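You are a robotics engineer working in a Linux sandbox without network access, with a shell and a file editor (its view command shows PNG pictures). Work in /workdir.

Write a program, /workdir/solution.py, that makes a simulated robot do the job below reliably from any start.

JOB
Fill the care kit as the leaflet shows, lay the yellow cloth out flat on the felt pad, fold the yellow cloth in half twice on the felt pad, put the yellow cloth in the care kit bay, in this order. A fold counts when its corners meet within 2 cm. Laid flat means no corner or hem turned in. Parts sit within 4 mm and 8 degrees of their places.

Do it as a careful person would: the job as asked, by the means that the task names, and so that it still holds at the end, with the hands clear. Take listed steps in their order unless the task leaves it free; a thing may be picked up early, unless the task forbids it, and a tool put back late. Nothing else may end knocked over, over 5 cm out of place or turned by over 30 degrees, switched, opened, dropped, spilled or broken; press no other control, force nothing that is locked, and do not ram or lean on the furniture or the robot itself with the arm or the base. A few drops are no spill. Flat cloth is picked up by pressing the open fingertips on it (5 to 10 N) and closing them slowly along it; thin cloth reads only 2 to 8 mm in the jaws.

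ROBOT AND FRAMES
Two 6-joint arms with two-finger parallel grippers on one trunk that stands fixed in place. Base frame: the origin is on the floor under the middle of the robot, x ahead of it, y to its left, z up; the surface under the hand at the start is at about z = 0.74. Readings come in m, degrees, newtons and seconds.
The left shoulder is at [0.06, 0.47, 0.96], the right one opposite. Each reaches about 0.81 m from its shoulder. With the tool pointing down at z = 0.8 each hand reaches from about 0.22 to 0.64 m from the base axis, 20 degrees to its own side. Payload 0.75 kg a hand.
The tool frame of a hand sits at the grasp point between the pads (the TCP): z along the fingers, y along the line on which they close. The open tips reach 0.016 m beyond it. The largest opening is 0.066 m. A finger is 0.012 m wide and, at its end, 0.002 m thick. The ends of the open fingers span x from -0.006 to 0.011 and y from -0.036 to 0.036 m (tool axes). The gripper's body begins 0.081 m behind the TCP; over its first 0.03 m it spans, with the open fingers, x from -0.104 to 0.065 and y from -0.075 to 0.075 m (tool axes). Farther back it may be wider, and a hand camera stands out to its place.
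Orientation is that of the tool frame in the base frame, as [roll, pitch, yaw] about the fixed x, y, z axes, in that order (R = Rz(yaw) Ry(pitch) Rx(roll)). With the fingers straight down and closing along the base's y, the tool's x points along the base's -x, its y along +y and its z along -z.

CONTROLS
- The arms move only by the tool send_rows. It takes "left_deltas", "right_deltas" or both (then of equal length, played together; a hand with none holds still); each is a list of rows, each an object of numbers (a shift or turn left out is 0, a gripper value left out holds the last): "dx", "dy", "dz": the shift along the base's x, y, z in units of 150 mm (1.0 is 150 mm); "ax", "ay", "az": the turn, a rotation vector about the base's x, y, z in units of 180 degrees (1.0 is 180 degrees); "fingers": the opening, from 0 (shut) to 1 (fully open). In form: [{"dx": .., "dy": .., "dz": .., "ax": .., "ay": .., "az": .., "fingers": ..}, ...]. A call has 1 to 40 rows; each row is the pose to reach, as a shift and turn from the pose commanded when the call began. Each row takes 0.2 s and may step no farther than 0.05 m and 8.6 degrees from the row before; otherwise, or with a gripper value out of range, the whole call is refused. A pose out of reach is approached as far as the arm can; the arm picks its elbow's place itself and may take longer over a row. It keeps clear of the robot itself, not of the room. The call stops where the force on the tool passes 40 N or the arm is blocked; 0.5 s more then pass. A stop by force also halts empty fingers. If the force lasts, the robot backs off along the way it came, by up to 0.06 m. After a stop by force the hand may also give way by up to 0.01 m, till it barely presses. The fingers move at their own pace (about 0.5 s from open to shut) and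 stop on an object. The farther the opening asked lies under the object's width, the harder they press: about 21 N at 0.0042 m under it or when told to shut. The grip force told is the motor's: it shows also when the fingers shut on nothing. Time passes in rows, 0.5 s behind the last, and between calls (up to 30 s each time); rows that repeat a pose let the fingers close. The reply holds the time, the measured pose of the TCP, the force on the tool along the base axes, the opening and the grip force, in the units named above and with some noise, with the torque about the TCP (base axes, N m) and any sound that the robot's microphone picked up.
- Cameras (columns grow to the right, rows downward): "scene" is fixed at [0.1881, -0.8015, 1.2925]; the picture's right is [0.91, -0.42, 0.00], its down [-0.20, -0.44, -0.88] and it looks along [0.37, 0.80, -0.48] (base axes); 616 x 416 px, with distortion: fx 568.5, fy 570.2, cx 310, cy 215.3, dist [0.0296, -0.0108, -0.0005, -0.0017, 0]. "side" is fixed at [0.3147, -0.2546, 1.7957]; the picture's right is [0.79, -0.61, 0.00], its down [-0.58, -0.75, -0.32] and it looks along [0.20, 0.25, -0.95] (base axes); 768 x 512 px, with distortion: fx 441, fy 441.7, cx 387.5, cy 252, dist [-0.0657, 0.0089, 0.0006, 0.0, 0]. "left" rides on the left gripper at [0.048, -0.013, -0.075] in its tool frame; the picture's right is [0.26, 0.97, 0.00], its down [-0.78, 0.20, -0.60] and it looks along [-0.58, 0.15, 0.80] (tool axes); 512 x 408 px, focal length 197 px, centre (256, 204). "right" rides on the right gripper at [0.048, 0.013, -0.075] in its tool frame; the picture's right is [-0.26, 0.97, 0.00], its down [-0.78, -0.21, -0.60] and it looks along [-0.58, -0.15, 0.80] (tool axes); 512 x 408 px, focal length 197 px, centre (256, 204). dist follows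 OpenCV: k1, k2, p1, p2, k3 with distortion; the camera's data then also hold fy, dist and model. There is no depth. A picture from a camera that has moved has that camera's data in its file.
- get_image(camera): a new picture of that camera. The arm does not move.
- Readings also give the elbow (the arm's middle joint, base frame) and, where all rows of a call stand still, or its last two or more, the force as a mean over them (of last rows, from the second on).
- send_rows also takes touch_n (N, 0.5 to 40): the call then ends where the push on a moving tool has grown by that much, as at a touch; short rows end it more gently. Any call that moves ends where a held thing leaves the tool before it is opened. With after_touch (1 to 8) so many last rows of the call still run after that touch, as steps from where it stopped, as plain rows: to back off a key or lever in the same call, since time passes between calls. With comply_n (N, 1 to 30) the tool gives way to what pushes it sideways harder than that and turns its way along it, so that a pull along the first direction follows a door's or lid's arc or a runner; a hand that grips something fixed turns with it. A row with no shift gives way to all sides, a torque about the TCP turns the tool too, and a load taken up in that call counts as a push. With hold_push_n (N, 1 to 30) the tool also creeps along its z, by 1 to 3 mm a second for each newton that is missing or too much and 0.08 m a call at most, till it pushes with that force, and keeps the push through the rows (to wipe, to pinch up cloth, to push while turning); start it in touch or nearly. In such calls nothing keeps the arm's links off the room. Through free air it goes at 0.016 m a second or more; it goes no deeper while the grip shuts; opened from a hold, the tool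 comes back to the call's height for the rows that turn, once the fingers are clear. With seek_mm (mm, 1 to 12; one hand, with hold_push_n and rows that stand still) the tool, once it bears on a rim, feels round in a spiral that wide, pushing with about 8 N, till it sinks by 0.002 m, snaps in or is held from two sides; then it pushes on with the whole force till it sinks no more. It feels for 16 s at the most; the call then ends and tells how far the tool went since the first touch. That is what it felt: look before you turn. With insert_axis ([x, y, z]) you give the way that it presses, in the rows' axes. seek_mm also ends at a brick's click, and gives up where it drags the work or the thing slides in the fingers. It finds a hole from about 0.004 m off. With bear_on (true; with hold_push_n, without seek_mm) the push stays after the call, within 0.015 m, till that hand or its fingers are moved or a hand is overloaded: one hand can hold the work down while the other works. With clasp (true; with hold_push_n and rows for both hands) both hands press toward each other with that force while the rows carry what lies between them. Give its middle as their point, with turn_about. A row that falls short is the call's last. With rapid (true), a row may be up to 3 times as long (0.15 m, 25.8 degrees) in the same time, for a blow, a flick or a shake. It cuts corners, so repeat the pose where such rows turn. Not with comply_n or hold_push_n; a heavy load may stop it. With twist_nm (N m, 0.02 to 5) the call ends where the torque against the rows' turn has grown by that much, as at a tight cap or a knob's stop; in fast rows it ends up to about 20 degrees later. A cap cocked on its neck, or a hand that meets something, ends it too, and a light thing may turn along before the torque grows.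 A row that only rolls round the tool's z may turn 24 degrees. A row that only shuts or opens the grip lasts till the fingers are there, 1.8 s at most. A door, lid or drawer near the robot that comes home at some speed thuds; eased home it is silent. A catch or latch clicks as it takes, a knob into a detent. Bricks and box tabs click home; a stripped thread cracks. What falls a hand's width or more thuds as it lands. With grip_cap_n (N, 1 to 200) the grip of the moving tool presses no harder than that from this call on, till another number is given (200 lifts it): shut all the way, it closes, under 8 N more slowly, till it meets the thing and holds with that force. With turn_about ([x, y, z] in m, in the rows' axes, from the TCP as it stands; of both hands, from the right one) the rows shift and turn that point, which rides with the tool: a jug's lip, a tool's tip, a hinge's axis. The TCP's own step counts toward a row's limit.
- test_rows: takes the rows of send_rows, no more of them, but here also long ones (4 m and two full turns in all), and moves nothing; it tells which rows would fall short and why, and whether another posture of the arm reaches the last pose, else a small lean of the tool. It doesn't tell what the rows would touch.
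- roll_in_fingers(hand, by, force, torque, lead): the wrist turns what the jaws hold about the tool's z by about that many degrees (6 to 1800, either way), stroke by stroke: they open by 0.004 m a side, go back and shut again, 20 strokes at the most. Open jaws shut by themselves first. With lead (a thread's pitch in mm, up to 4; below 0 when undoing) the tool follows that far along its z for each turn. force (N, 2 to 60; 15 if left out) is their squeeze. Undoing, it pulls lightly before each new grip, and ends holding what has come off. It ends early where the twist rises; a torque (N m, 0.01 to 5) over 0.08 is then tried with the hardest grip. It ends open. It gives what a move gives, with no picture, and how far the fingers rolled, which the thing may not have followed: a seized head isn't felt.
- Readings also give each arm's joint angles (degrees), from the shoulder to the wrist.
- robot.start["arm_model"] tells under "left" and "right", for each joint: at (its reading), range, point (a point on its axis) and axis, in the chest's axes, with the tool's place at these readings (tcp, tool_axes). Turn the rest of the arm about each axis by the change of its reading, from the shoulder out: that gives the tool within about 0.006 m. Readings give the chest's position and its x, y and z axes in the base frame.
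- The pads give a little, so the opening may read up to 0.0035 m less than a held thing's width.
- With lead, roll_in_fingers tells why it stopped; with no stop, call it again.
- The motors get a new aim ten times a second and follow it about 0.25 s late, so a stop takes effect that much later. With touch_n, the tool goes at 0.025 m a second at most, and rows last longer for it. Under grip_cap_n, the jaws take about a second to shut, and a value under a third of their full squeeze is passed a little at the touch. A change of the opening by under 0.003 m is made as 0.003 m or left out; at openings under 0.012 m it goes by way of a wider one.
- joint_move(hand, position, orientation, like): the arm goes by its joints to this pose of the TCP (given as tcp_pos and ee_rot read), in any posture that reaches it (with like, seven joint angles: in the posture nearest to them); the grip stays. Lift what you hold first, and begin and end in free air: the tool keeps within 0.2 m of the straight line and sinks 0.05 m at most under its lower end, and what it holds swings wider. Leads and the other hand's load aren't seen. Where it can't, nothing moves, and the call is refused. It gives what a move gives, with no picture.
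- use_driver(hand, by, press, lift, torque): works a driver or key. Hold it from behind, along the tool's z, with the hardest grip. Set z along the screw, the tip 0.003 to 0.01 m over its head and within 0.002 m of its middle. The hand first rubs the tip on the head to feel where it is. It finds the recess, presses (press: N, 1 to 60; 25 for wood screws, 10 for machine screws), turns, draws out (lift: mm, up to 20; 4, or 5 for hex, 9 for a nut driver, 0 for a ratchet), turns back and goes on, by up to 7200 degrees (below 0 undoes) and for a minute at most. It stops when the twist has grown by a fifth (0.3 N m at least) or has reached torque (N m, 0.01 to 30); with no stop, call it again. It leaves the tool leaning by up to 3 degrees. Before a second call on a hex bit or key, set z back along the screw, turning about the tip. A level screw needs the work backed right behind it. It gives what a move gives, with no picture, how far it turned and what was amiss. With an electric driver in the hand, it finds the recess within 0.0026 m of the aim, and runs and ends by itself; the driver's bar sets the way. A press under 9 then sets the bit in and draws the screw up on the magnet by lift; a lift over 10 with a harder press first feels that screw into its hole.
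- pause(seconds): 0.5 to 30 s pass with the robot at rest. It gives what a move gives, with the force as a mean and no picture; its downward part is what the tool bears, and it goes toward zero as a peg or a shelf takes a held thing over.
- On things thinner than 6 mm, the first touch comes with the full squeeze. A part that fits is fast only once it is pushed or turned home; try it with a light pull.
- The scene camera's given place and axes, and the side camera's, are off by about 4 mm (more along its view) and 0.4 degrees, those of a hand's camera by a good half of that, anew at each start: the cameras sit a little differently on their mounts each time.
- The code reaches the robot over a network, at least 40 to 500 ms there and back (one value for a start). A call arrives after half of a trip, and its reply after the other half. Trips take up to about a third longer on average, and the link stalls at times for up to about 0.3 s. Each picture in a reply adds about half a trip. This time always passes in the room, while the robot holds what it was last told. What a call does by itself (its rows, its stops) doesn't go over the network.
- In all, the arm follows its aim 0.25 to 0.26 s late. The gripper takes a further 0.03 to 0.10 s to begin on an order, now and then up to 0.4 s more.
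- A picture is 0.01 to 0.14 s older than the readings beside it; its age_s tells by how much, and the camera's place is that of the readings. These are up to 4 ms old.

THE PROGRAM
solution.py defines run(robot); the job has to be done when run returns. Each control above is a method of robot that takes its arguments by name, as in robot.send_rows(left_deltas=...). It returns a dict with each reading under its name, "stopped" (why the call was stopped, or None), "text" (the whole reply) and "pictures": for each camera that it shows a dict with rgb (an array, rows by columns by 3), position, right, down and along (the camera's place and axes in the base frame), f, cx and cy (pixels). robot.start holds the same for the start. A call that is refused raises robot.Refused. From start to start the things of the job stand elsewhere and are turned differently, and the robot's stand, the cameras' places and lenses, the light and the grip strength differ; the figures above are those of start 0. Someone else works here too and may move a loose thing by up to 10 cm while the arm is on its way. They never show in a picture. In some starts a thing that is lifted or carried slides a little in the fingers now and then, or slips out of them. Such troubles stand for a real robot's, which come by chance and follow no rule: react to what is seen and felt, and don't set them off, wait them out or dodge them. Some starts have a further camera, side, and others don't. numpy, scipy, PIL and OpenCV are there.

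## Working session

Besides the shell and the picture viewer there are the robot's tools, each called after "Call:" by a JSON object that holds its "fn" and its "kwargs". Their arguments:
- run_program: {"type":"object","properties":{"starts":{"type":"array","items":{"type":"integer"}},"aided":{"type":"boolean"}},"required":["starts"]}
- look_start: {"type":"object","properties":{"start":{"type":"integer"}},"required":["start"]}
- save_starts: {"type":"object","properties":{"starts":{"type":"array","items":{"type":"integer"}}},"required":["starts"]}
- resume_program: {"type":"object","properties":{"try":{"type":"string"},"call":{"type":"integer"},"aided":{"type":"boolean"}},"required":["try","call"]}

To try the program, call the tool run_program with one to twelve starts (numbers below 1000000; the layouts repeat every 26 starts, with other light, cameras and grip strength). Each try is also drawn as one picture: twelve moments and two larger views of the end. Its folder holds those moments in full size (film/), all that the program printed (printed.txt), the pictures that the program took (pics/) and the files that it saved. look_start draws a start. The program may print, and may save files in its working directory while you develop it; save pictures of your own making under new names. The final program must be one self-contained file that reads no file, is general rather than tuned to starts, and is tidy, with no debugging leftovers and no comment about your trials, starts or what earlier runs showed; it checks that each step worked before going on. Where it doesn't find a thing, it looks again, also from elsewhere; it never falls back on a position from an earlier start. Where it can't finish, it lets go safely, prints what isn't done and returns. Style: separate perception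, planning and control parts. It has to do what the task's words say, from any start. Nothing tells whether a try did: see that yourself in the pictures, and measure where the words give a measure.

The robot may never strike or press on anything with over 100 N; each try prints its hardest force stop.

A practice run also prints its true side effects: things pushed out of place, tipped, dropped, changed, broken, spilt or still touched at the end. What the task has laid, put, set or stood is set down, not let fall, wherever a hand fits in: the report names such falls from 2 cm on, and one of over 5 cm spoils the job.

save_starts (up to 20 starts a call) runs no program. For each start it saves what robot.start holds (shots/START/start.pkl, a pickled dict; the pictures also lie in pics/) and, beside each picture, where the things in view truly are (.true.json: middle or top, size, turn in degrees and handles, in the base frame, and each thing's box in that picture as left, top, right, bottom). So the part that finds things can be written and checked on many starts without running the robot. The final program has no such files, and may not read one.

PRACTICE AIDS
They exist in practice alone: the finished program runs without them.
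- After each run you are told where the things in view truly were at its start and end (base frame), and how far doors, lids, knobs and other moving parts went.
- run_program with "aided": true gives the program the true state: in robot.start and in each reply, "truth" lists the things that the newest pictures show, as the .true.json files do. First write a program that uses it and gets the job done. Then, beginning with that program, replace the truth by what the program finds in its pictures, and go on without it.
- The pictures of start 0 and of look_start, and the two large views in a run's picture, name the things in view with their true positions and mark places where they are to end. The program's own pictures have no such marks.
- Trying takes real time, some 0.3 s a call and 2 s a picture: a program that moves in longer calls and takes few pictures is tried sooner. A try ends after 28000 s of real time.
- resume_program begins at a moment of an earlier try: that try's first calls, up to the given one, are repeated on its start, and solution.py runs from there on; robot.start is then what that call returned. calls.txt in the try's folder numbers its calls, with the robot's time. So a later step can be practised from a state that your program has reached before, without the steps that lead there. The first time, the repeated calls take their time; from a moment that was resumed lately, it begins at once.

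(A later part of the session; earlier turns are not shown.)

```bash
cd /workdir/dev; cat src/f_job.py; cat cz.py; cat build.py; cat m_fill.py
```

```text
# ======================================================================================
# The job
# ======================================================================================


class Job:
    def __init__(self, robot):
        self.link = Link(robot)
        self.calibration = Calibration(("left", "right"), Scene.LANDMARKS)
        self.left, self.right = self.arms = [Arm(self.link, hand, self.calibration) for hand in ("left", "right")]
        self.scene = Scene(self.link, self.calibration)
        self.parked = set()
        self.held = None

    # ---- getting about

    def other(self, arm):
        return self.left if arm is self.right else self.right

    def obstacles(self, arm):
        return self.scene.others() + [Limb(self.other(arm))]

    def travel(self, arm, posture):
        """Swings an arm to a posture. The other one makes way if it has to, and can."""
        other = self.other(arm)
        if other.gap > 0.02 and clearance(arm.kin, np.linspace(arm.posture, posture, 12)[3:], OPENING, [Limb(other)]).min() < 0.01:
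            self.park(other)
        self.parked.discard(arm)
        for stop in route(arm.kin, arm.posture, posture, self.obstacles(arm), self.held):
            arm.swing(stop)

    def park(self, arm):
        if arm not in self.parked:
            pose = Pose(tool_rotation(0, 15 * DEG), np.array([0.38, arm.kin.shoulder[1], 1.0]))
            for stop in route(arm.kin, arm.posture, arm.kin.inverse(pose, Kinematics.EASY), self.obstacles(arm)):
                arm.swing(stop)
            self.parked.add(arm)

    def look_at(self, arm, target, distance, turn=0, lean=5, alone=True):
        if alone:
            self.park(self.other(arm))
        posture = viewpoint(arm, np.array(target), distance, turn * DEG, lean * DEG, self.obstacles(arm))
        if posture is None:
            raise Mishap("there is no place to look from")
        self.travel(arm, posture)
        if arm.gap < OPENING - 0.002:
            arm.grip(OPENING)
        return self.scene.look(arm)

    # ---- the survey

    def find_landmark(self, name, arm, targets):
        for target in targets:
            if self.scene.find_landmark(name, arm, self.look_at(arm, [*target, TABLE], 0.38)):
                return self.scene.things[name].pose.p
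        raise Mishap(f"the {name} is not found")

    def survey(self):
        """Finds the things, and calibrates each arm by views of them from unlike postures."""
        tray = self.find_landmark("tray", self.right, [(0.53, -0.08), (0.5, 0.1), (0.55, -0.3)])
        for view in ((0.28, 60, 0), (0.30, -50, 20), (0.33, 0, 40)):
            self.look_at(self.right, tray, *view)
        for view in ((0.32, 0, 15), (0.30, -40, 35)):
            self.look_at(self.left, tray, *view)
        pad = self.find_landmark("pad", self.left, [(0.55, tray[1] + 0.32), (0.55, 0.4), (0.5, 0.15)])
        views = [self.look_at(self.left, pad, *view) for view in ((0.30, 60, 0), (0.30, -60, 10), (0.33, 20, 30))]
        views += self.overview()
        self.scene.find("leaflet", views)
        views = views[3:]
        for name in ["stick block"] + [part.name for part in PARTS if not part.swatch]:
            self.scene.find(name, views)
        self.scene.find_sticks(views)

    def overview(self):
        x, y, _ = self.scene.things["tray"].pose.p
        return [self.look_at(self.right, [x + ahead, y + aside, TABLE], 0.30, turn, 5)
                for ahead, aside, turn in ((-0.07, -0.2, 0), (0.1, -0.15, 50), (0.15, -0.22, 0))]

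    # ---- the parts

    def pick(self, part, grasp):
        arm, planned = grasp.arm, self.scene.things[part.name].pose
        held = Thing(part.shape, grasp.tool.inverse() @ planned)
        hover = hover_pose(arm.kin, grasp, self.scene.others())
        self.park(self.other(arm))
        arm.grip(grasp.gap)
        self.travel(arm, arm.kin.inverse(aloft(hover), grasp.posture, reach=0.6035))
        arm.glide(hover)
        if not self.scene.refine(part.name, self.scene.look(arm)):
            raise Mishap(f"the {part.name} is no longer where it was")
        tool = self.scene.things[part.name].pose @ held.pose.inverse()
        arm.glide(tool.raised(0.02), tool, pace=0.015)
        arm.settle(tool, PADS, tolerance=0.0008, tries=2)
        arm.grip(0)
        miss = tool.step_to(arm.pose)
        miss = np.r_[(tool.R.T @ miss[:3]) * [1, 1, 0], (tool.R.T @ miss[3:]) * [1, 0, 1]]
        held = Thing(part.shape, Pose(rot_exp(miss[:3]), miss[3:]).inverse() @ held.pose)
        del self.scene.things[part.name]
        LOG(f"  gripped {arm.gap * 1000:.1f} of {grasp.width * 1000:.1f}")
        self.held = held
        arm.glide(arm.pose.raised(0.02), pace=0.007)
        self.check_hold(arm, grasp.width)

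    def check_hold(self, arm, width):
        if abs(arm.gap - width + 0.0015) > 0.004:
            self.held = None
            raise Mishap("the part is not in the fingers")
        held = self.scene.fit_held(arm.pose, self.scene.look(arm, self.held), self.held)
        if held is None:
            raise Mishap("the part is not made out in the fingers")
        self.held = held

    def insert(self, part, grasp, nominal):
        arm = grasp.arm
        seat = self.scene.things["tray"].pose.inverse() @ grasp.tool @ nominal
        depth = TRAY_HEIGHT - part.pocket.bottom

        def tool(height):
            return (self.scene.things["tray"].pose @ seat).raised(depth + height) @ self.held.pose.inverse()

        arm.glide(aloft(arm.pose, self.held))
        self.travel(arm, arm.kin.inverse(aloft(tool(0), self.held), grasp.posture, reach=0.6035))
        arm.glide(tool(0.02))
        self.check_hold(arm, grasp.width)
        for attempt in range(9):
            arm.glide(tool(0.004), pace=0.01)
            self.check_hold(arm, grasp.width)
            aside = 0.0013 * heading_vector(2.4 * attempt) * (attempt > 1)
            arm.settle(tool(0.003).shifted(aside), self.held.pose.p)
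            LOG("  before", self.foot(arm, seat) - [0, 0, 1000 * depth])
            arm.glide(tool(-0.0055).shifted(aside), pace=0.004)
            LOG("  down", self.foot(arm, seat) - [0, 0, 1000 * depth])
            if self.foot(arm, seat)[2] < 1000 * depth - 2:
                arm.glide(tool(-depth - 0.0005), pace=0.004)
                LOG("  floor", self.foot(arm, seat))
                if self.foot(arm, seat)[2] < 3.5:
                    break
        self.calibration.loosen("tray", [0.2 * DEG, 0.0007, 0.0007])
        arm.grip(grasp.gap)
        self.held = None
        self.scene.riders[part.name] = seat
        arm.glide(arm.pose.raised(0.02), pace=0.007)
        arm.glide(aloft(arm.pose))
        self.scene.look(arm)

    def foot(self, arm, seat):
        return ((self.scene.things["tray"].pose.local((arm.pose @ self.held.pose).p) - seat.p) * 1000).round(1)

    def bring(self, part):
        start = self.scene.things[part.name].pose
        goal = self.scene.things["tray"].pose @ part.seat
        pick, place, pose = plan_carry(self.arms, part, start, goal, self.scene.others(part.name))
        LOG(part.name, pick.hold, round(pick.cost, 1), round(place.cost, 1), pose is goal)
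        self.pick(part, pick)
        self.insert(part, place, pick.tool.inverse() @ start)
"""cloth pipeline helpers (development only)"""
import sys; sys.path.insert(0,'/workdir/dev')
import lib
from lib import *
from rec import *
import traceback,ck
STATE={}
def truth():
    r=STATE['r']; t=r.truth.get('yellow cloth')
    return t
def corners(): return np.array(truth()['own_corners'])
def SHOW(c,views,size=300,half=.21):
    r=STATE['r']; v=views[-1]
    m=c.middle if c.found else v.on_level(np.array([256,115.]),FELT)
    g=np.stack(np.meshgrid(np.linspace(m[1]+half,m[1]-half,size),np.linspace(m[0]+half,m[0]-half,size)),-1)[...,::-1]; g=np.dstack([g,np.full((size,size),FELT)])
    im=np.clip(sample(v.rgb,v.project(g))*.85,0,255).astype(np.uint8).copy()
    px=lambda p:tuple(np.round([(m[1]+half-p[1])/2/half*(size-1),(m[0]+half-p[0])/2/half*(size-1)]).astype(int).tolist())
    if c.found:
        for p in c.outline[c.cut][::4]: cv2.circle(im,px(p),0,(255,0,255),-1)
        for k in c.corners:
            if k.flaw<2.5: cv2.putText(im,f'{k.flaw:.1f}',px(k.point-k.inward*.02+[-.005,.015,0]),0,.4,(0,255,0) if k.flaw<1 else (255,255,255),1)
    t=truth()
    if t:
        for k in corners(): cv2.circle(im,px(k),2,(255,0,0),-1)
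    cv2.putText(im,f"{r.n} {r.tag} {c.area/.0784:.2f} {t and t['lies_open']}",(2,12),0,.42,(255,60,60),1)
    cv2.imwrite(f'show_{r.n:04d}.png',im[...,::-1])
lib.SHOW=SHOW
def TRUE(p):
    if not truth(): return None
    d=p-corners(); d=d[np.argmin(np.linalg.norm(d,axis=1))]; return (d*1000).round().astype(int).tolist()
lib.TRUE=TRUE
def wrapped(cls,name):
    f=getattr(cls,name)
    def g(s,*a,**k):
        r=STATE['r']; r.tag=name; lib.LOG(f'[{r.n}] t={r.last["clock"]:.0f} {name}'); return f(s,*a,**k)
    setattr(cls,name,g)
for n in 'lower_hem take_lowest take_apex take_neighbour lay_flat slide fold_once fold_again put_down stow'.split():
    if hasattr(ClothWork,n): wrapped(ClothWork,n)
def main(body,run=None,n=None):
    def run_(robot):
        r=STATE['r']=Rec(robot)
        if isinstance(run,list): J=ck.load(r,*ck.find(robot.start,run))
        elif run: J=ck.load(r,run,n)
        else: J=Job(r)
        if not hasattr(J,'W'): J.W=ClothWork(J)
        try: body(J,J.W,r)
        except Exception: print(traceback.format_exc()[-500:])
        ck.save(J,r); r.done()
    return run_
def quick_survey(J):
    tray = J.find_landmark("tray", J.right, [(0.53, -0.08), (0.5, 0.1), (0.55, -0.3)])
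    for view in ((0.28, 60, 0), (0.30, -50, 20), (0.33, 0, 40)): J.look_at(J.right, tray, *view)
    for view in ((0.32, 0, 15), (0.30, -40, 35)): J.look_at(J.left, tray, *view)
    pad = J.find_landmark("pad", J.left, [(0.55, tray[1] + 0.32), (0.55, 0.4), (0.5, 0.15)])
    views=[J.look_at(J.left, pad, *view) for view in ((0.30, 60, 0), (0.30, -60, 10), (0.33, 20, 30))]
    J.scene.find("leaflet", views)
def spread(groups=None):
    K=corners(); D=cdist(K,K); return np.sort(D[np.triu_indices(4,1)]*1000).round().astype(int).tolist()
def rel():
    K=corners(); return ((K-K[0])*1000).round().astype(int).tolist(), round(float(K[0,2]),3), spread()
lib.REL=lambda: truth() and (truth()["lies_open"],*rel()[::2])
def close(J,W,r,tag,at,d=.2):
    r.tag=tag; W.view(J.left,np.array(at),d)
def cloth_loop(J,W,r,steps=16,until=1e9):
    for k in range(steps):
        if r.last['clock']>until: LOG('TIME',lib.REL()); return
        try:
            if W.step(): LOG('DONE',r.last['clock'],rel()); return
        except Mishap as e:
            LOG('MISHAP',e)
            try: W.put_down()
            except Mishap as e: LOG('MISHAP2',e); return
        ck.save(J,r,quiet=True)
_st=Pinches.stretch
def _stretch(s,*a):
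    v=_st(s,*a); r=STATE['r']; t=r.tag; r.tag='hang'; r.get_image(camera='scene'); r.tag=t; lib.LOG('  span',round(v,3)); return v
Pinches.stretch=_stretch
"""usage: build.py [dev main file]  -> dev/lib.py (always) and solution.py"""
import glob,sys
src=''.join(open(f).read() for f in sorted(glob.glob('/workdir/dev/src/[a-z]_*.py')))
open('/workdir/dev/lib.py','w').write(src)
if len(sys.argv)>1:
    open('/workdir/solution.py','w').write(src if sys.argv[1]=='final' else open('/workdir/dev/'+sys.argv[1]).read())
import sys; sys.path.insert(0,'/workdir/dev')
from lib import *
from rec import *
import traceback,dbg
def run(robot):
    r=Rec(robot); J=Job(r)
    try:
        J.survey(); print('survey done',r.last['clock'],r.n)
        for p in PARTS:
            r.tag=p.name; J.bring(p); t=r.truth[p.name]; T=r.truth['care kit tray']
            LOG(' TRUE',(upright(*T['centre'][:2],TABLE,(T['yaw']+90)*DEG).local([*t['centre'][:2],t['foot_top_z'][0]])*1000).round(1),t['tilt'],t['yaw']-T['yaw'],T['centre'],r.last['clock'],r.n)
    except Exception: traceback.print_exc(file=sys.stdout)
    r.done(); dbg.dump()
```

```bash
cd /workdir/dev; sed -n 286,302p src/c_perception.py; cat src/c_sight.py src/d_zcloth.py
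```

```text
def search(views, shape, rests, turns, area=WORK_AREA):
    """The best pose of a shape on the table. `rests` are its ways to lie there, as poses over the origin."""
    spacing = float(np.clip(shape.radius / 2, 0.007, 0.03))
    places = np.stack(np.meshgrid(*[np.arange(a, b + spacing, spacing) for a, b in zip(*area)], [0]), -1).reshape(-1, 3)
    thin = max(1, sum(len(points) for _, points, _ in shape.skin) // 70) | 1
    candidates = []
    for rest, turn in itertools.product(rests, turns):
        pose = upright(0, 0, 0, turn) @ rest
        scores = colour_score(views, shape, pose.R[None], places + pose.p, thin)
        candidates.append((scores.max(), pose.shifted(places[np.argmax(scores)])))
    things = []
    for _, pose in sorted(candidates, key=lambda candidate: -candidate[0])[:3]:
        basis = freedom(pose, [UP * 0.25], np.eye(3)[:2] * spacing, pivot=Thing(shape, pose).middle)
        things.append(fit_colours(views, Thing(shape, pose), basis))
    return max(things, key=lambda thing: colour_score(views, shape, thing.pose.R[None], thing.pose.p[None])[0])


# ======================================================================================
# Perception: the cloth's silhouette and its corners
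# ======================================================================================

CELL = 0.001
CELLS = np.stack(np.meshgrid(np.arange(0.12, 0.80, CELL), np.arange(-0.45, 0.72, CELL), [TABLE]), -1)[:, :, 0]


def bearing(vector):
    return np.arctan2(vector[1], vector[0])


def fit_line(points):
    """A point of the line through points, its direction from the first to the last, and their largest distance from it."""
    middle = points.mean(0)
    along = np.linalg.svd(points - middle, full_matrices=False)[2][0]
    along *= np.sign(along @ (points[-1] - points[0]))
    return middle, along, np.abs(np.cross(points - middle, along)[:, 2]).max()


@dataclass
class Corner:
    """A corner of the silhouette, with the directions and straight lengths of the two edges that leave it.

    Its flaw is under 1 where it looks like a corner of the cloth that lies open."""

    point: np.ndarray
    edges: np.ndarray
    lengths: np.ndarray
    angle: float
    flaw: float

    @staticmethod
    def straight(point, inward):
        """A point of an edge, taken as a corner."""
        return Corner(point, np.array([inward, inward]), np.zeros(2), np.pi, np.inf)

    @property
    def inward(self):
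        return unit(self.edges.sum(0))


class Cloth:
    """The largest yellow patch in some views, as it lies on the table. `cut` marks where its outline is out of sight."""

    def __init__(self, views, scene):
        cells = scene.ground(CELLS) + UP * 0.002
        total, weight = 0, 1e-6
        for view in views:
            tray = np.zeros_like(view.clear)
            view.paint(tray, scene.things["tray"].pose.apply(TRAY.corners), 1, margin=1)
            yellow = view.yellowness() - 0.22 - 0.06 * tray
            trust = np.minimum(cv2.distanceTransform(view.clear.astype(np.uint8), cv2.DIST_L2, 3) / 20, 1) ** 2
            laid = sample(np.dstack([yellow, trust]), view.project(cells))
            total, weight = total + laid[..., 0] * laid[..., 1], weight + laid[..., 1]
        self.unseen = ndimage.binary_dilation(weight < 1e-3, iterations=3)
        patch = cv2.morphologyEx((total / weight > 0.001).astype(np.uint8), cv2.MORPH_OPEN, np.ones((3, 3)))
        contours = cv2.findContours(patch, cv2.RETR_EXTERNAL, cv2.CHAIN_APPROX_NONE)[0]
        contour = max(contours, key=cv2.contourArea, default=np.zeros((1, 1, 2), np.int32))
        self.area = (cv2.contourArea(contour) + len(contour) / 2) * CELL ** 2
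        self.patch = cv2.drawContours(np.zeros_like(patch), [contour], 0, 1, -1)
        self.found, self.corners = self.area > 0.03 ** 2, []
        if self.found:
            self.middle = cells[self.patch > 0].mean(0)
            self._trace(contour[::-1, 0])
            self.corners = [corner for corner in map(self._corner, self._bends()) if corner]

    def _trace(self, contour):
        """The outline, anticlockwise, in steps of one cell."""
        points = ndimage.gaussian_filter1d(CELLS[contour[:, 1], contour[:, 0]], 1.2, axis=0, mode="wrap")
        way = np.r_[0, np.cumsum(np.linalg.norm(np.diff(points, axis=0), axis=1))]
        steps = np.arange(0, way[-1], CELL)
        self.outline = np.stack([np.interp(steps, way, values) for values in points.T], -1)
        self.cut = np.interp(steps, way, self.unseen[contour[:, 1], contour[:, 0]]) > 0

    def _bends(self):
        before, after = self.outline - np.roll(self.outline, 14, 0), np.roll(self.outline, -14, 0) - self.outline
        turn = np.arctan2(np.cross(before, after)[:, 2], (before * after).sum(1))
        return np.flatnonzero((turn > 35 * DEG) & (turn == ndimage.maximum_filter1d(turn, 31, mode="wrap")))

    def _corner(self, index):
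        arms = [(index + way * np.arange(300)) % len(self.outline) for way in (1, -1)]
        if any(self.cut[arm[:20]].any() for arm in arms):
            return None
        middles, edges, wobbles = map(np.array, zip(*[fit_line(self.outline[arm[6:30]]) for arm in arms]))
        angle = np.arccos(np.clip(edges[0] @ edges[1], -1, 1))
        meeting = middles[0] + edges[0] * np.linalg.lstsq((edges * [[1], [-1]]).T, middles[1] - middles[0], rcond=None)[0][0]
        tip = self.outline[index]
        blunt = np.linalg.norm(self.outline - meeting, axis=1).min()
        lengths = []
        for arm, middle, edge in zip(arms, middles, edges):
            offsets = self.outline[arm[6:]] - middle
            astray = (np.abs(np.cross(offsets, edge)[:, 2]) > 0.003 + 0.12 * np.abs(offsets @ edge)) | self.cut[arm[6:]]
            lengths.append((6 + np.argmax(np.r_[astray, True])) * CELL)
        flaw = max(abs(angle - np.pi / 2) / (18 * DEG), blunt / 0.005, wobbles.max() / 0.0022)
        return Corner(meeting if blunt < 0.004 else tip, edges, np.array(lengths), angle, flaw)

    def covers(self, point, within):
        """Whether the cloth lies near a point, as far as that can be seen."""
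        near = np.linalg.norm((CELLS - point)[..., :2], axis=-1) < within
        return bool(self.patch[near].any() or self.unseen[near].any())

    def depth(self, spot):
        """How far back along its x the outline lies from a pose; infinite where that isn't seen."""
        points = spot.local(self.outline[~self.cut]) if self.found else np.zeros((0, 3))
        return -min(points[np.abs(points[:, 1]) < 0.004, 0], default=-np.inf)

    def corner_near(self, point, within):
        """The least flawed corner near a point, or None."""
        near = [corner for corner in self.corners if np.hypot(*(corner.point - point)[:2]) < within]
        return min(near, key=lambda corner: corner.flaw + np.hypot(*(corner.point - point)[:2]) / within, default=None)

    def tip(self, direction):
        """What sticks out farthest in a direction, as a corner."""
        point = self.outline[np.argmax(np.where(self.cut, -np.inf, self.outline @ direction))]
        return self.corner_near(point, 0.02) or Corner.straight(point, -direction)

    def box(self):
        """The least rectangle round it: the pose of its middle, turned by 45 degrees at most, and its sides."""
        centre, _, angle = cv2.minAreaRect(self.outline[:, :2].astype(np.float32))
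        pose = upright(*centre, self.middle[2], wrap(angle * DEG, np.pi / 2))
        return pose, np.ptp(pose.local(self.outline), axis=0)[:2]

    def quadrangle(self):
        """Its near right, far right, far left and near left corner."""
        return [self.tip(heading_vector(self.box()[0].yaw + turn * DEG)) for turn in (-135, -45, 45, 135)]

    def beyond(self, pose, half):
        """How far it sticks out of a rectangle."""
        return (np.abs(pose.local(self.outline)[:, :2]) - half).max()

    def folds(self):
        """How often it is neatly folded in half, the first crease lying across; None if it lies otherwise."""
        corners, sides = self.quadrangle(), self.box()[1] / CLOTH_SIDE
        area = self.area / CLOTH_SIDE ** 2
        LOG("shape", round(area, 3), (sides * 280).round(), [round(1000 * np.linalg.norm(a.point - b.point)) for a, b in zip(corners, corners[1:] + corners)], round(area / sides.prod(), 2), [round(float(corner.flaw), 1) for corner in corners], [TRUE(corner.point) and TRUE(corner.point)[:2] for corner in corners], REL())
        hems = [np.linalg.norm(a.point - b.point) for a, b in zip(corners, np.roll(corners, 1))]
        if area > 0.93 and min(hems) > 0.258 and all(corner.flaw < (2.1 if area > 0.965 else 1.6) for corner in corners):
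            return 0
        for folds, nominal in ((1, [0.5, 1]), (2, [0.5, 0.5])):
            if np.abs(sides - nominal).max() < 0.075 and area > 0.83 * sides.prod():
                return folds
        return None

    def agrees(self, earlier):
        """Whether what is seen of the outline lies where it lay."""
        seen = self.outline[~self.cut][::4] if self.found else []
        return len(seen) > 10 and np.percentile(cdist(seen, earlier.outline[::4]).min(1), 70) < 0.012


def REL():
    pass


def table_edge(view):
    """How near to the robot the table is seen to reach."""
    bare = sample((view.likelihood("table") > 10) * view.clear, view.project(CELLS))
    wide = np.flatnonzero((bare > 0.5).sum(0) * CELL > 0.2)
    return CELLS[0, wide[0], 0] if len(wide) else np.inf


# ======================================================================================
# Planning: postures for hands that work on the cloth, and lanes to lay it down in
# ======================================================================================

INSET = 0.036       # how far along its two hems a corner is held
PINCH_GAP = 0.042
BITES = {1: 0.021, 2: 0.02, 4: 0.025}      # how far inside their edge so many layers are scooped up


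def nip(tip, inward, dip=0.0):
    """The pose of a pinched spot of the cloth. Its x points into the cloth, and dips by an angle."""
    return Pose(rot_z(inward) @ rot_y(dip), np.array(tip, float))


def tip_of(pose):
    return pose.apply(TIPS)


def pinch_spot(corner, scene):
    depth = INSET * np.sqrt(2) if corner.angle < 130 * DEG else 0.022
    return nip(scene.ground(corner.point + corner.inward * depth), bearing(corner.inward))


def pinch_stroke(corner, scene):
    """The spots at which a pinch begins and ends. At a corner the hand goes inward as it shuts, not to pull on the hems."""
    spot = pinch_spot(corner, scene)
    return spot.shifted(-corner.inward * PINCH_GAP / 2 * (corner.angle < 130 * DEG)), spot


def farthest(kin, spots):
    return max(spots, key=lambda spot: np.linalg.norm(spot.p - kin.shoulder))


def pinch_cost(arm, corner, scene):
    """How awkward it is for an arm to pinch a corner; infinite where it can't, or the fingers have no room."""
    stroke, things = pinch_stroke(corner, scene), scene.others("pad")
    fingers = stroke[1].apply(list(itertools.product((-0.03, 0.01), (-0.033, 0.033), [0.01])))
    costs = pinch_options(arm.kin, farthest(arm.kin, stroke), things)[1]
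    return min(costs, default=np.inf) if room(fingers, things).min() > 0.002 else np.inf


def tip_options(kin, tip, R, costs, things, near=None, turn=0.0):
    """The best postures that bring the fingertips to a point in one of many rotations, and their costs.

    They are near to a given posture, and leave room for a later turn about the vertical."""
    postures, span = kin.postures(R, tip - R @ TIPS)
    postures = postures[:, 0]
    roll = np.maximum(np.abs(postures[:, 5]), np.abs(postures[:, 5] - kin.side * turn))
    costs = costs + (np.maximum(0, span - 0.58) / 0.012) ** 2 + (postures[:, 3] / (60 * DEG)) ** 2
    costs += (np.maximum(0, 25 * DEG - postures[:, 4]) / (10 * DEG)) ** 2 + (roll / (110 * DEG)) ** 4
    if near is not None:
        costs += (((postures - near)[:, 3:] / (50 * DEG)) ** 2).sum(1)
    usable = np.flatnonzero(kin.within_limits(postures) & (span < 0.598) & (postures[:, 4] > 6 * DEG) & (postures[:, 0] < 73.5 * DEG))
    ranks = np.unique(np.geomspace(1, 4000, 600).astype(int)) - 1
    best = usable[np.argsort(costs[usable])[ranks[ranks < len(usable)]]]
    _, joints, R, tcp = kin.chain(postures[best])
    body = room(BODY_POINTS @ R.swapaxes(-1, -2) + tcp[:, None], things).min(1)
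    forearm = room(np.linspace(joints[:, 2], joints[:, 3], 8, axis=1), things).min(1) - FOREARM_RADIUS
    space = np.minimum(body, forearm)
    costs = costs[best] + (np.maximum(0, 0.02 - space) / 0.006) ** 2
    return postures[best][space > 0.005], costs[space > 0.005]


def pinch_options(kin, spot, things, turn=0.0):
    """Postures to pinch or press a spot in: the jaws close level and about across its x."""
    skew, lean, back = np.array(list(itertools.product(range(-45, 46, 5), range(-40, 56, 2), (0, 180)))).T
    R = tool_rotation(spot.yaw + (skew + back) * DEG, lean * DEG)
    return tip_options(kin, spot.p, R, (skew / 14) ** 2 + (lean / 25) ** 2 + back / 120, things, turn=turn)


def scoop_options(kin, spot, things, tilt, sides=(-90, 90)):
    """Postures to scoop up an edge in: the jaws close about along the spot's x, the inner finger raised by a tilt."""
    side, skew, lean = np.array(list(itertools.product(sides if kin.side < 0 else (-90, 90), range(-25, 26, 5), range(-40, 56, 2)))).T
    closing = rot_z(spot.yaw + skew * DEG)
    R = closing @ rot_y(-tilt) @ tool_rotation(side * DEG, lean * DEG)
    return tip_options(kin, spot.p, R, (skew / 7) ** 2 + (lean / 25) ** 2, things)


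def carry_options(kin, spot, grip, things, near, ease):
    """Postures to hold a spot in. The lower it is, the closer the hand keeps to the rotation that it asks for."""
    turn, out, aside = np.array(list(itertools.product(range(-60, 61, 12), range(-36, 100, 4), range(-40, 41, 10)))).T * DEG
    outward = unit((spot.p - kin.shoulder) * [1, 1, 0])
    R = rot_exp(out[:, None] * np.cross(outward, UP) + aside[:, None] * outward) @ rot_z(turn) @ spot.R @ grip
    slack = np.interp(spot.p[2] - FELT, [0.02, 0.12], [12 * DEG, 30 * DEG]) * ease
    return tip_options(kin, spot.p, R, (turn ** 2 + out ** 2 + aside ** 2) / slack ** 2, things, near)


def gripper_balls(kin, postures):
    _, _, R, tcp = kin.chain(postures)
    return BALLS[:, :3] @ R.swapaxes(-1, -2) + tcp[:, None]


def side_by_side(options):
    """From each arm's postures and costs, the cheapest choice that keeps the grippers apart: (cost, postures)."""
    if not all(len(costs) for _, costs in options.values()):
        return np.inf, None
    if len(options) == 1:
        (arm, (postures, costs)), = options.items()
        return costs.min(), {arm: postures[np.argmin(costs)]}
    one, other = (gripper_balls(arm.kin, postures) for arm, (postures, _) in options.items())
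    apart = np.min([cdist(one[:, i], other[:, j]) - BALLS[i, 3] - BALLS[j, 3]
                    for i, j in itertools.product(range(len(BALLS)), repeat=2)], axis=0)
    costs = np.add.outer(*[costs for _, costs in options.values()]) + (np.maximum(0, 0.03 - apart) / 0.008) ** 2
    costs[apart < 0.008] = np.inf
    choice = np.unravel_index(np.argmin(costs), costs.shape)
    return costs[choice], {arm: postures[i] for (arm, (postures, _)), i in zip(options.items(), choice)}


def tip_line(ways, pace):
    """For arms that move in step from one posture to another: the postures that keep the tips on straight lines."""
    ends = {arm: [arm.kin.forward(posture) @ Pose(np.eye(3), TIPS) for posture in way] for arm, way in ways.items()}
    steps = {arm: start.step_to(end) for arm, (start, end) in ends.items()}
    count = int(max(max(np.linalg.norm(step[3:]) / pace, np.linalg.norm(step[:3]) / (6 * DEG)) for step in steps.values())) + 1
    lines = {}
    for arm, step in steps.items():
        poses = [ends[arm][0].nudged(step * share) for share in np.arange(1, count + 1) / count]
        lines[arm] = [arm.kin.postures(pose.R, pose.apply(-TIPS))[0][0] for pose in poses]
    return lines


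def halfway(start, end):
    """A stop between two stops: well over the table, and with two hands as far apart as they are."""
    tips = np.array([[stop[arm].p for arm in end] for stop in (start, end)])
    across = tips[:, -1] - tips[:, 0]
    half = unit(across.sum(0)) * np.linalg.norm(across, axis=1).min() / 2
    middle = np.maximum(tips.mean((0, 1)), [0, -np.inf, FELT + (0.22 if len(end) == 2 else 0.36)])
    return {arm: Pose(start[arm].nudged(start[arm].step_to(end[arm]) / 2).R, middle + side * half) for arm, side in zip(end, (-1, 1))}


def overreach(kin, tips, spare=0.0):
    """How far fingertips lie outside of what an arm reaches with ease, and with some to spare."""
    way = tips - kin.shoulder
    distance = np.linalg.norm(way[..., :2], axis=-1)
    limit = np.interp(tips[..., 2] - FELT, [0, 0.05, 0.11, 0.2], [0.70, 0.745, 0.775, 0.79])
    inward = (kin.side * np.arctan2(way[..., 1], way[..., 0]) - 69 * DEG) * distance
    return np.maximum(0, np.max([distance - limit, 0.18 - distance, inward], axis=0) + spare)


@dataclass
class Lay:
    """A way to lay the cloth down, in the frame of a lane.

    The hands pass in step through `path`, as x and height, to either side of the lane's x. The cloth will run from
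    the right and the left one in the directions `splay`; while it hangs, they aim in the directions `aloft`. The
    corners `area` are to lie on the bare top, and `corners` tells which hand is to pinch the cloth next, and where,
    give or take `spare`. In these points, y counts in half widths."""

    path: list
    splay: tuple
    aloft: tuple
    area: list
    corners: dict
    spare: float = 0.02
    turns: range = range(-20, 21, 5)
    dip: float = 0

    def stops(self, lane, arms, span):
        def spot(x, height, side):
            inward = np.interp(height, [0.035, 0.2], [self.splay[side], self.aloft[side]])
            return lane @ nip([x, (side - 0.5) * span, height], inward * DEG, self.dip * DEG)

        return [{arm: spot(x, height, int(arm.hand == "left")) for arm in arms} for x, height in self.path]

    def lane(self, scene, arms, holding, span, wish):
        """The lane nearest to a wished one in which the arms reach and the cloth has room."""
        offsets = np.arange(-0.26, 0.13, 0.01)
        ways = np.array(list(itertools.product(offsets, offsets, np.array(self.turns) * DEG)))
        R, p = rot_z(ways[:, 2]) @ wish.R, wish.p + ways * [1, 1, 0]

        def placed(points):
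            return np.array(points, float) @ R.swapaxes(-1, -2) + p[:, None]

        def flat(points):
            return np.c_[points, np.zeros(len(points))] * [1, span / 2 + INSET, 0]

        costs, tall = ((ways / [0.06, 0.06, 8 * DEG]) ** 2).sum(1), scene.others("pad", "tray")
        for arm in holding:
            tips = placed([stop[arm].p for stop in self.stops(upright(0, 0, 0), holding, span)])
            costs += (overreach(arm.kin, tips).max(1) / 0.002) ** 2
            costs += sum((np.maximum(0, 0.045 - thing.distance(tips[:, -2:]).min(1)) / 0.003) ** 2 for thing in tall)
        for arm in [arm for arm in arms if arm.hand in self.corners]:
            corner = placed(flat([self.corners[arm.hand]]))[:, 0]
            costs += (overreach(arm.kin, corner, self.spare) / 0.005) ** 2 + (np.maximum(0, 0.04 - scene.from_pad_edge(corner)) / 0.012) ** 2
        area = flat(self.area)
        area = np.linspace(area, np.roll(area, 1, 0), 6, endpoint=False).reshape(-1, 3)
        area = np.vstack([area, (area + area.mean(0)) / 2])
        area, mirrored = placed(area), placed(area * [1, -1, 1])
        costs += 150 * np.clip((0.025 - scene.from_tray(area)) / 0.04, 0, 1).mean(1)
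        for points, give in ((area, 0.003), (mirrored, 0.01)):
            costs += sum((np.maximum(0, 0.025 - thing.distance(points + UP * 0.03).min(1)) / give) ** 2 for thing in tall)
        costs += (np.maximum(0, scene.table_edge + 0.015 - area[..., 0].min(1)) / 0.008) ** 2
        best = np.argmin(costs)
        LOG("lane", p[best].round(3), round(bearing(R[best][:, 0]) / DEG), round(costs[best], 1))
        return Pose(R[best], scene.ground(p[best]))


def _across(near, far):
    return [(near, -1), (far, -1), (far, 1), (near, 1)]


_NEAR_CORNERS = {"right": (INSET, -0.75), "left": (INSET, 0.75)}
# From any one point: the corner farthest from it lands first, and is drawn out straight.
TRAIL = Lay([(-0.07, 0.45), (-0.04, 0.39), (0.16, 0.2), (0.30, 0.13)], (-170, -150), (-170, -150),
            [(0.01, -1), (0.15, -1.5), (0.15, 1.5), (0.01, 1)], {"right": (0.15, 0)}, 0.03)
# From any two points far apart: a corner comes to point away from the robot.
TRIANGLE = Lay([(0.27, 0.27), (0.27, 0.22), (0.20, 0.18), (0.04, 0.035), (0, 0.012)], (60, -60), (60, -60),
               [(0, -1), (0.22, 0), (0, 1)], {"left": (0.15, 0)})
# With a corner in the left hand: its neighbour lands open where the right hand reaches it.
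SLANT = Lay([(-0.075, 0.29), (-0.075, 0.25), (-0.01, 0.215), (0.13, 0.09), (0.13, 0.05)], (15, -135), (15, -135),
            [(-0.01, 1), (-0.01, 0.4), (0.1, 0.4), (0.25, 1)], {"right": (INSET, 0.8)}, 0.045, range(0, 16, 5))
# From two neighbouring corners: all of it lands flat.
FLAT = Lay([(0.335, 0.29), (0.335, 0.25), (0.265, 0.215), (0.08, 0.035), (INSET, 0.007)], (45, -45), (45, -80),
           _across(0, 0.31), _NEAR_CORNERS)
# Its far hem stays down all the while, so that it can't curl: it is drawn back, and rolls over as the hands go forward.
HALF = Lay([(-0.06, 0.11), (-0.11, 0.225), (0, 0.235), (0.10, 0.23), (0.14, 0.12), (0.12, 0.09)], (0, 0), (0, 0), _across(0, 0.15), {})
ONTO_HEM = Lay([(BITES[1] + 0.012, 0.03), (BITES[1], 0.007)], (0, 0), (0, 0), _across(0, 0.15), {}, dip=-35)


def near_corners(cloth, right_arm, left_arm, scene):
    """Two open corners, one for each arm, that lie a side apart with the cloth spread beyond them; or None."""
    for right, left in itertools.permutations([corner for corner in cloth.corners if corner.flaw < 1.3], 2):
        across = left.point - right.point
        onward = unit(np.cross(across, UP))
        if (0.88 < np.linalg.norm(across) / CLOTH_SIDE < 1.03 and across[1] > 0.15 and cloth.area > 0.7 * CLOTH_SIDE ** 2
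                and ((cloth.outline - right.point) @ onward).min() > -0.035
                and pinch_cost(right_arm, right, scene) + pinch_cost(left_arm, left, scene) < 25):
            return {right_arm: right, left_arm: left}
    return None


def apex(cloth, lane, held, arm, scene):
    """The most promising corner that points along a lane, far from a held point."""
    def cost(corner):
        distance = np.linalg.norm(corner.point - held)
        return max(corner.flaw, 0.8) - min(corner.lengths.min(), 0.08) / 0.06 + max(0, abs(distance - 0.22) - 0.04) / 0.04

    options = [corner for corner in cloth.corners if corner.flaw < 2.6 and np.linalg.norm(corner.point - held) > 0.15
               and lane.local(corner.point)[0] > 0.1 and corner.inward @ lane.R[:, 0] < -0.3 and pinch_cost(arm, corner, scene) < 25]
    return min(options, key=cost, default=cloth.tip(lane.R[:, 0]))


def neighbour(cloth, held, arm, scene):
    """The open corner from which a whole hem runs to a held one, with the cloth on its right; or None."""
    options = [corner for corner in cloth.corners if corner.flaw < 1.5 and 0.21 < np.linalg.norm(corner.point - held) < 0.265
               and abs(wrap(bearing(held - corner.point) - bearing(corner.inward) - 41 * DEG)) < 15 * DEG
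               and corner.lengths[1] > 0.09 and pinch_cost(arm, corner, scene) < 25]
    return min(options, key=lambda corner: corner.flaw, default=None)


def first_pinch(cloth, arm, scene, attempt):
    """Where to take up a heap: at best a hem near a corner that lies open, else any corner or edge. Later attempts vary."""
    options = [(3 + min(corner.flaw, 3), corner) for corner in cloth.corners]
    options += [(7, cloth.tip(heading_vector(turn * DEG))) for turn in range(0, 360, 45)]
    for corner in cloth.corners:
        for edge, other, length in zip(corner.edges, corner.edges[::-1], corner.lengths):
            along = min(length - 0.027, 0.06)
            if corner.flaw < 1.2 and along > 0.03:
                hem = Corner.straight(corner.point + edge * along, unit(other - edge * (other @ edge)))
                options.append((corner.flaw + (0.06 - along) / 0.03, hem))
    costs = [cost + RANDOM.uniform(0, attempt - 1) + pinch_cost(arm, corner, scene) / 8 for cost, corner in options]
    return options[np.argmin(costs)][1]


def hem_spots(cloth, scene, inset=0.042):
    """Where the right and the left hand scoop up the near hem."""
    right, _, _, left = (corner.point for corner in cloth.quadrangle())
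    along = unit((left - right) * [1, 1, 0])
    inward = np.cross(along, UP)
    spots = [nip(scene.ground(point + inward * BITES[1]), bearing(inward)) for point in (right + along * inset, left - along * inset)]
    return [spot.shifted(inward * (BITES[1] - cloth.depth(spot))) for spot in spots]


def arch(strip, scene, share=0.36):
    """Where to scoop up the right end of a strip, and the stops that turn it over onto the left end."""
    near, far, far_goal, near_goal = (corner.point for corner in strip.quadrangle())
    way = unit(near_goal - near)
    start = scene.ground(near + share * (far - near) + way * BITES[2])
    end = scene.ground(near_goal + unit(far_goal - near_goal) * share * np.linalg.norm(far - near) - way * BITES[2])
    path = [(0.02, 0.02, 10), (0.1, 0.04, 35), (0.3, 0.05, 50), (0.6, 0.05, 50), (0.9, 0.045, 50), (1, 0.035, 45), (1, 0.011, 40)]
    return nip(start, bearing(way)), [nip(start + (end - start) * done + UP * height, bearing(way), dip * DEG) for done, height, dip in path]


def drag(start, bay, right_arm, left_arm, things):
    """The arm that draws the folded cloth on from a spot by its crease, and its stops.

    Where neither arm reaches both ends, the left one brings it to the side of the tray."""
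    def spots(path):
        path = [nip(start.p + UP * 0.02, start.yaw)] + [bay @ nip([0, y, z], 90 * DEG) for y, z in path if y < bay.local(start.p)[1] - 0.01]
        return path + [path[-1].raised(-0.012)]

    into_bay = spots([(0.14, 0.035), (0.10, 0.045), (0.02, 0.04), (-0.042, 0.025)])
    if overreach(left_arm.kin, into_bay[-1].p) < 0.022:
        return left_arm, into_bay
    if len(scoop_options(right_arm.kin, start, things, 3 * DEG)[0]):
        return right_arm, into_bay
    return left_arm, spots([(TRAY.solids[0].half[1] + 0.042 + BITES[4], 0.018)])
```

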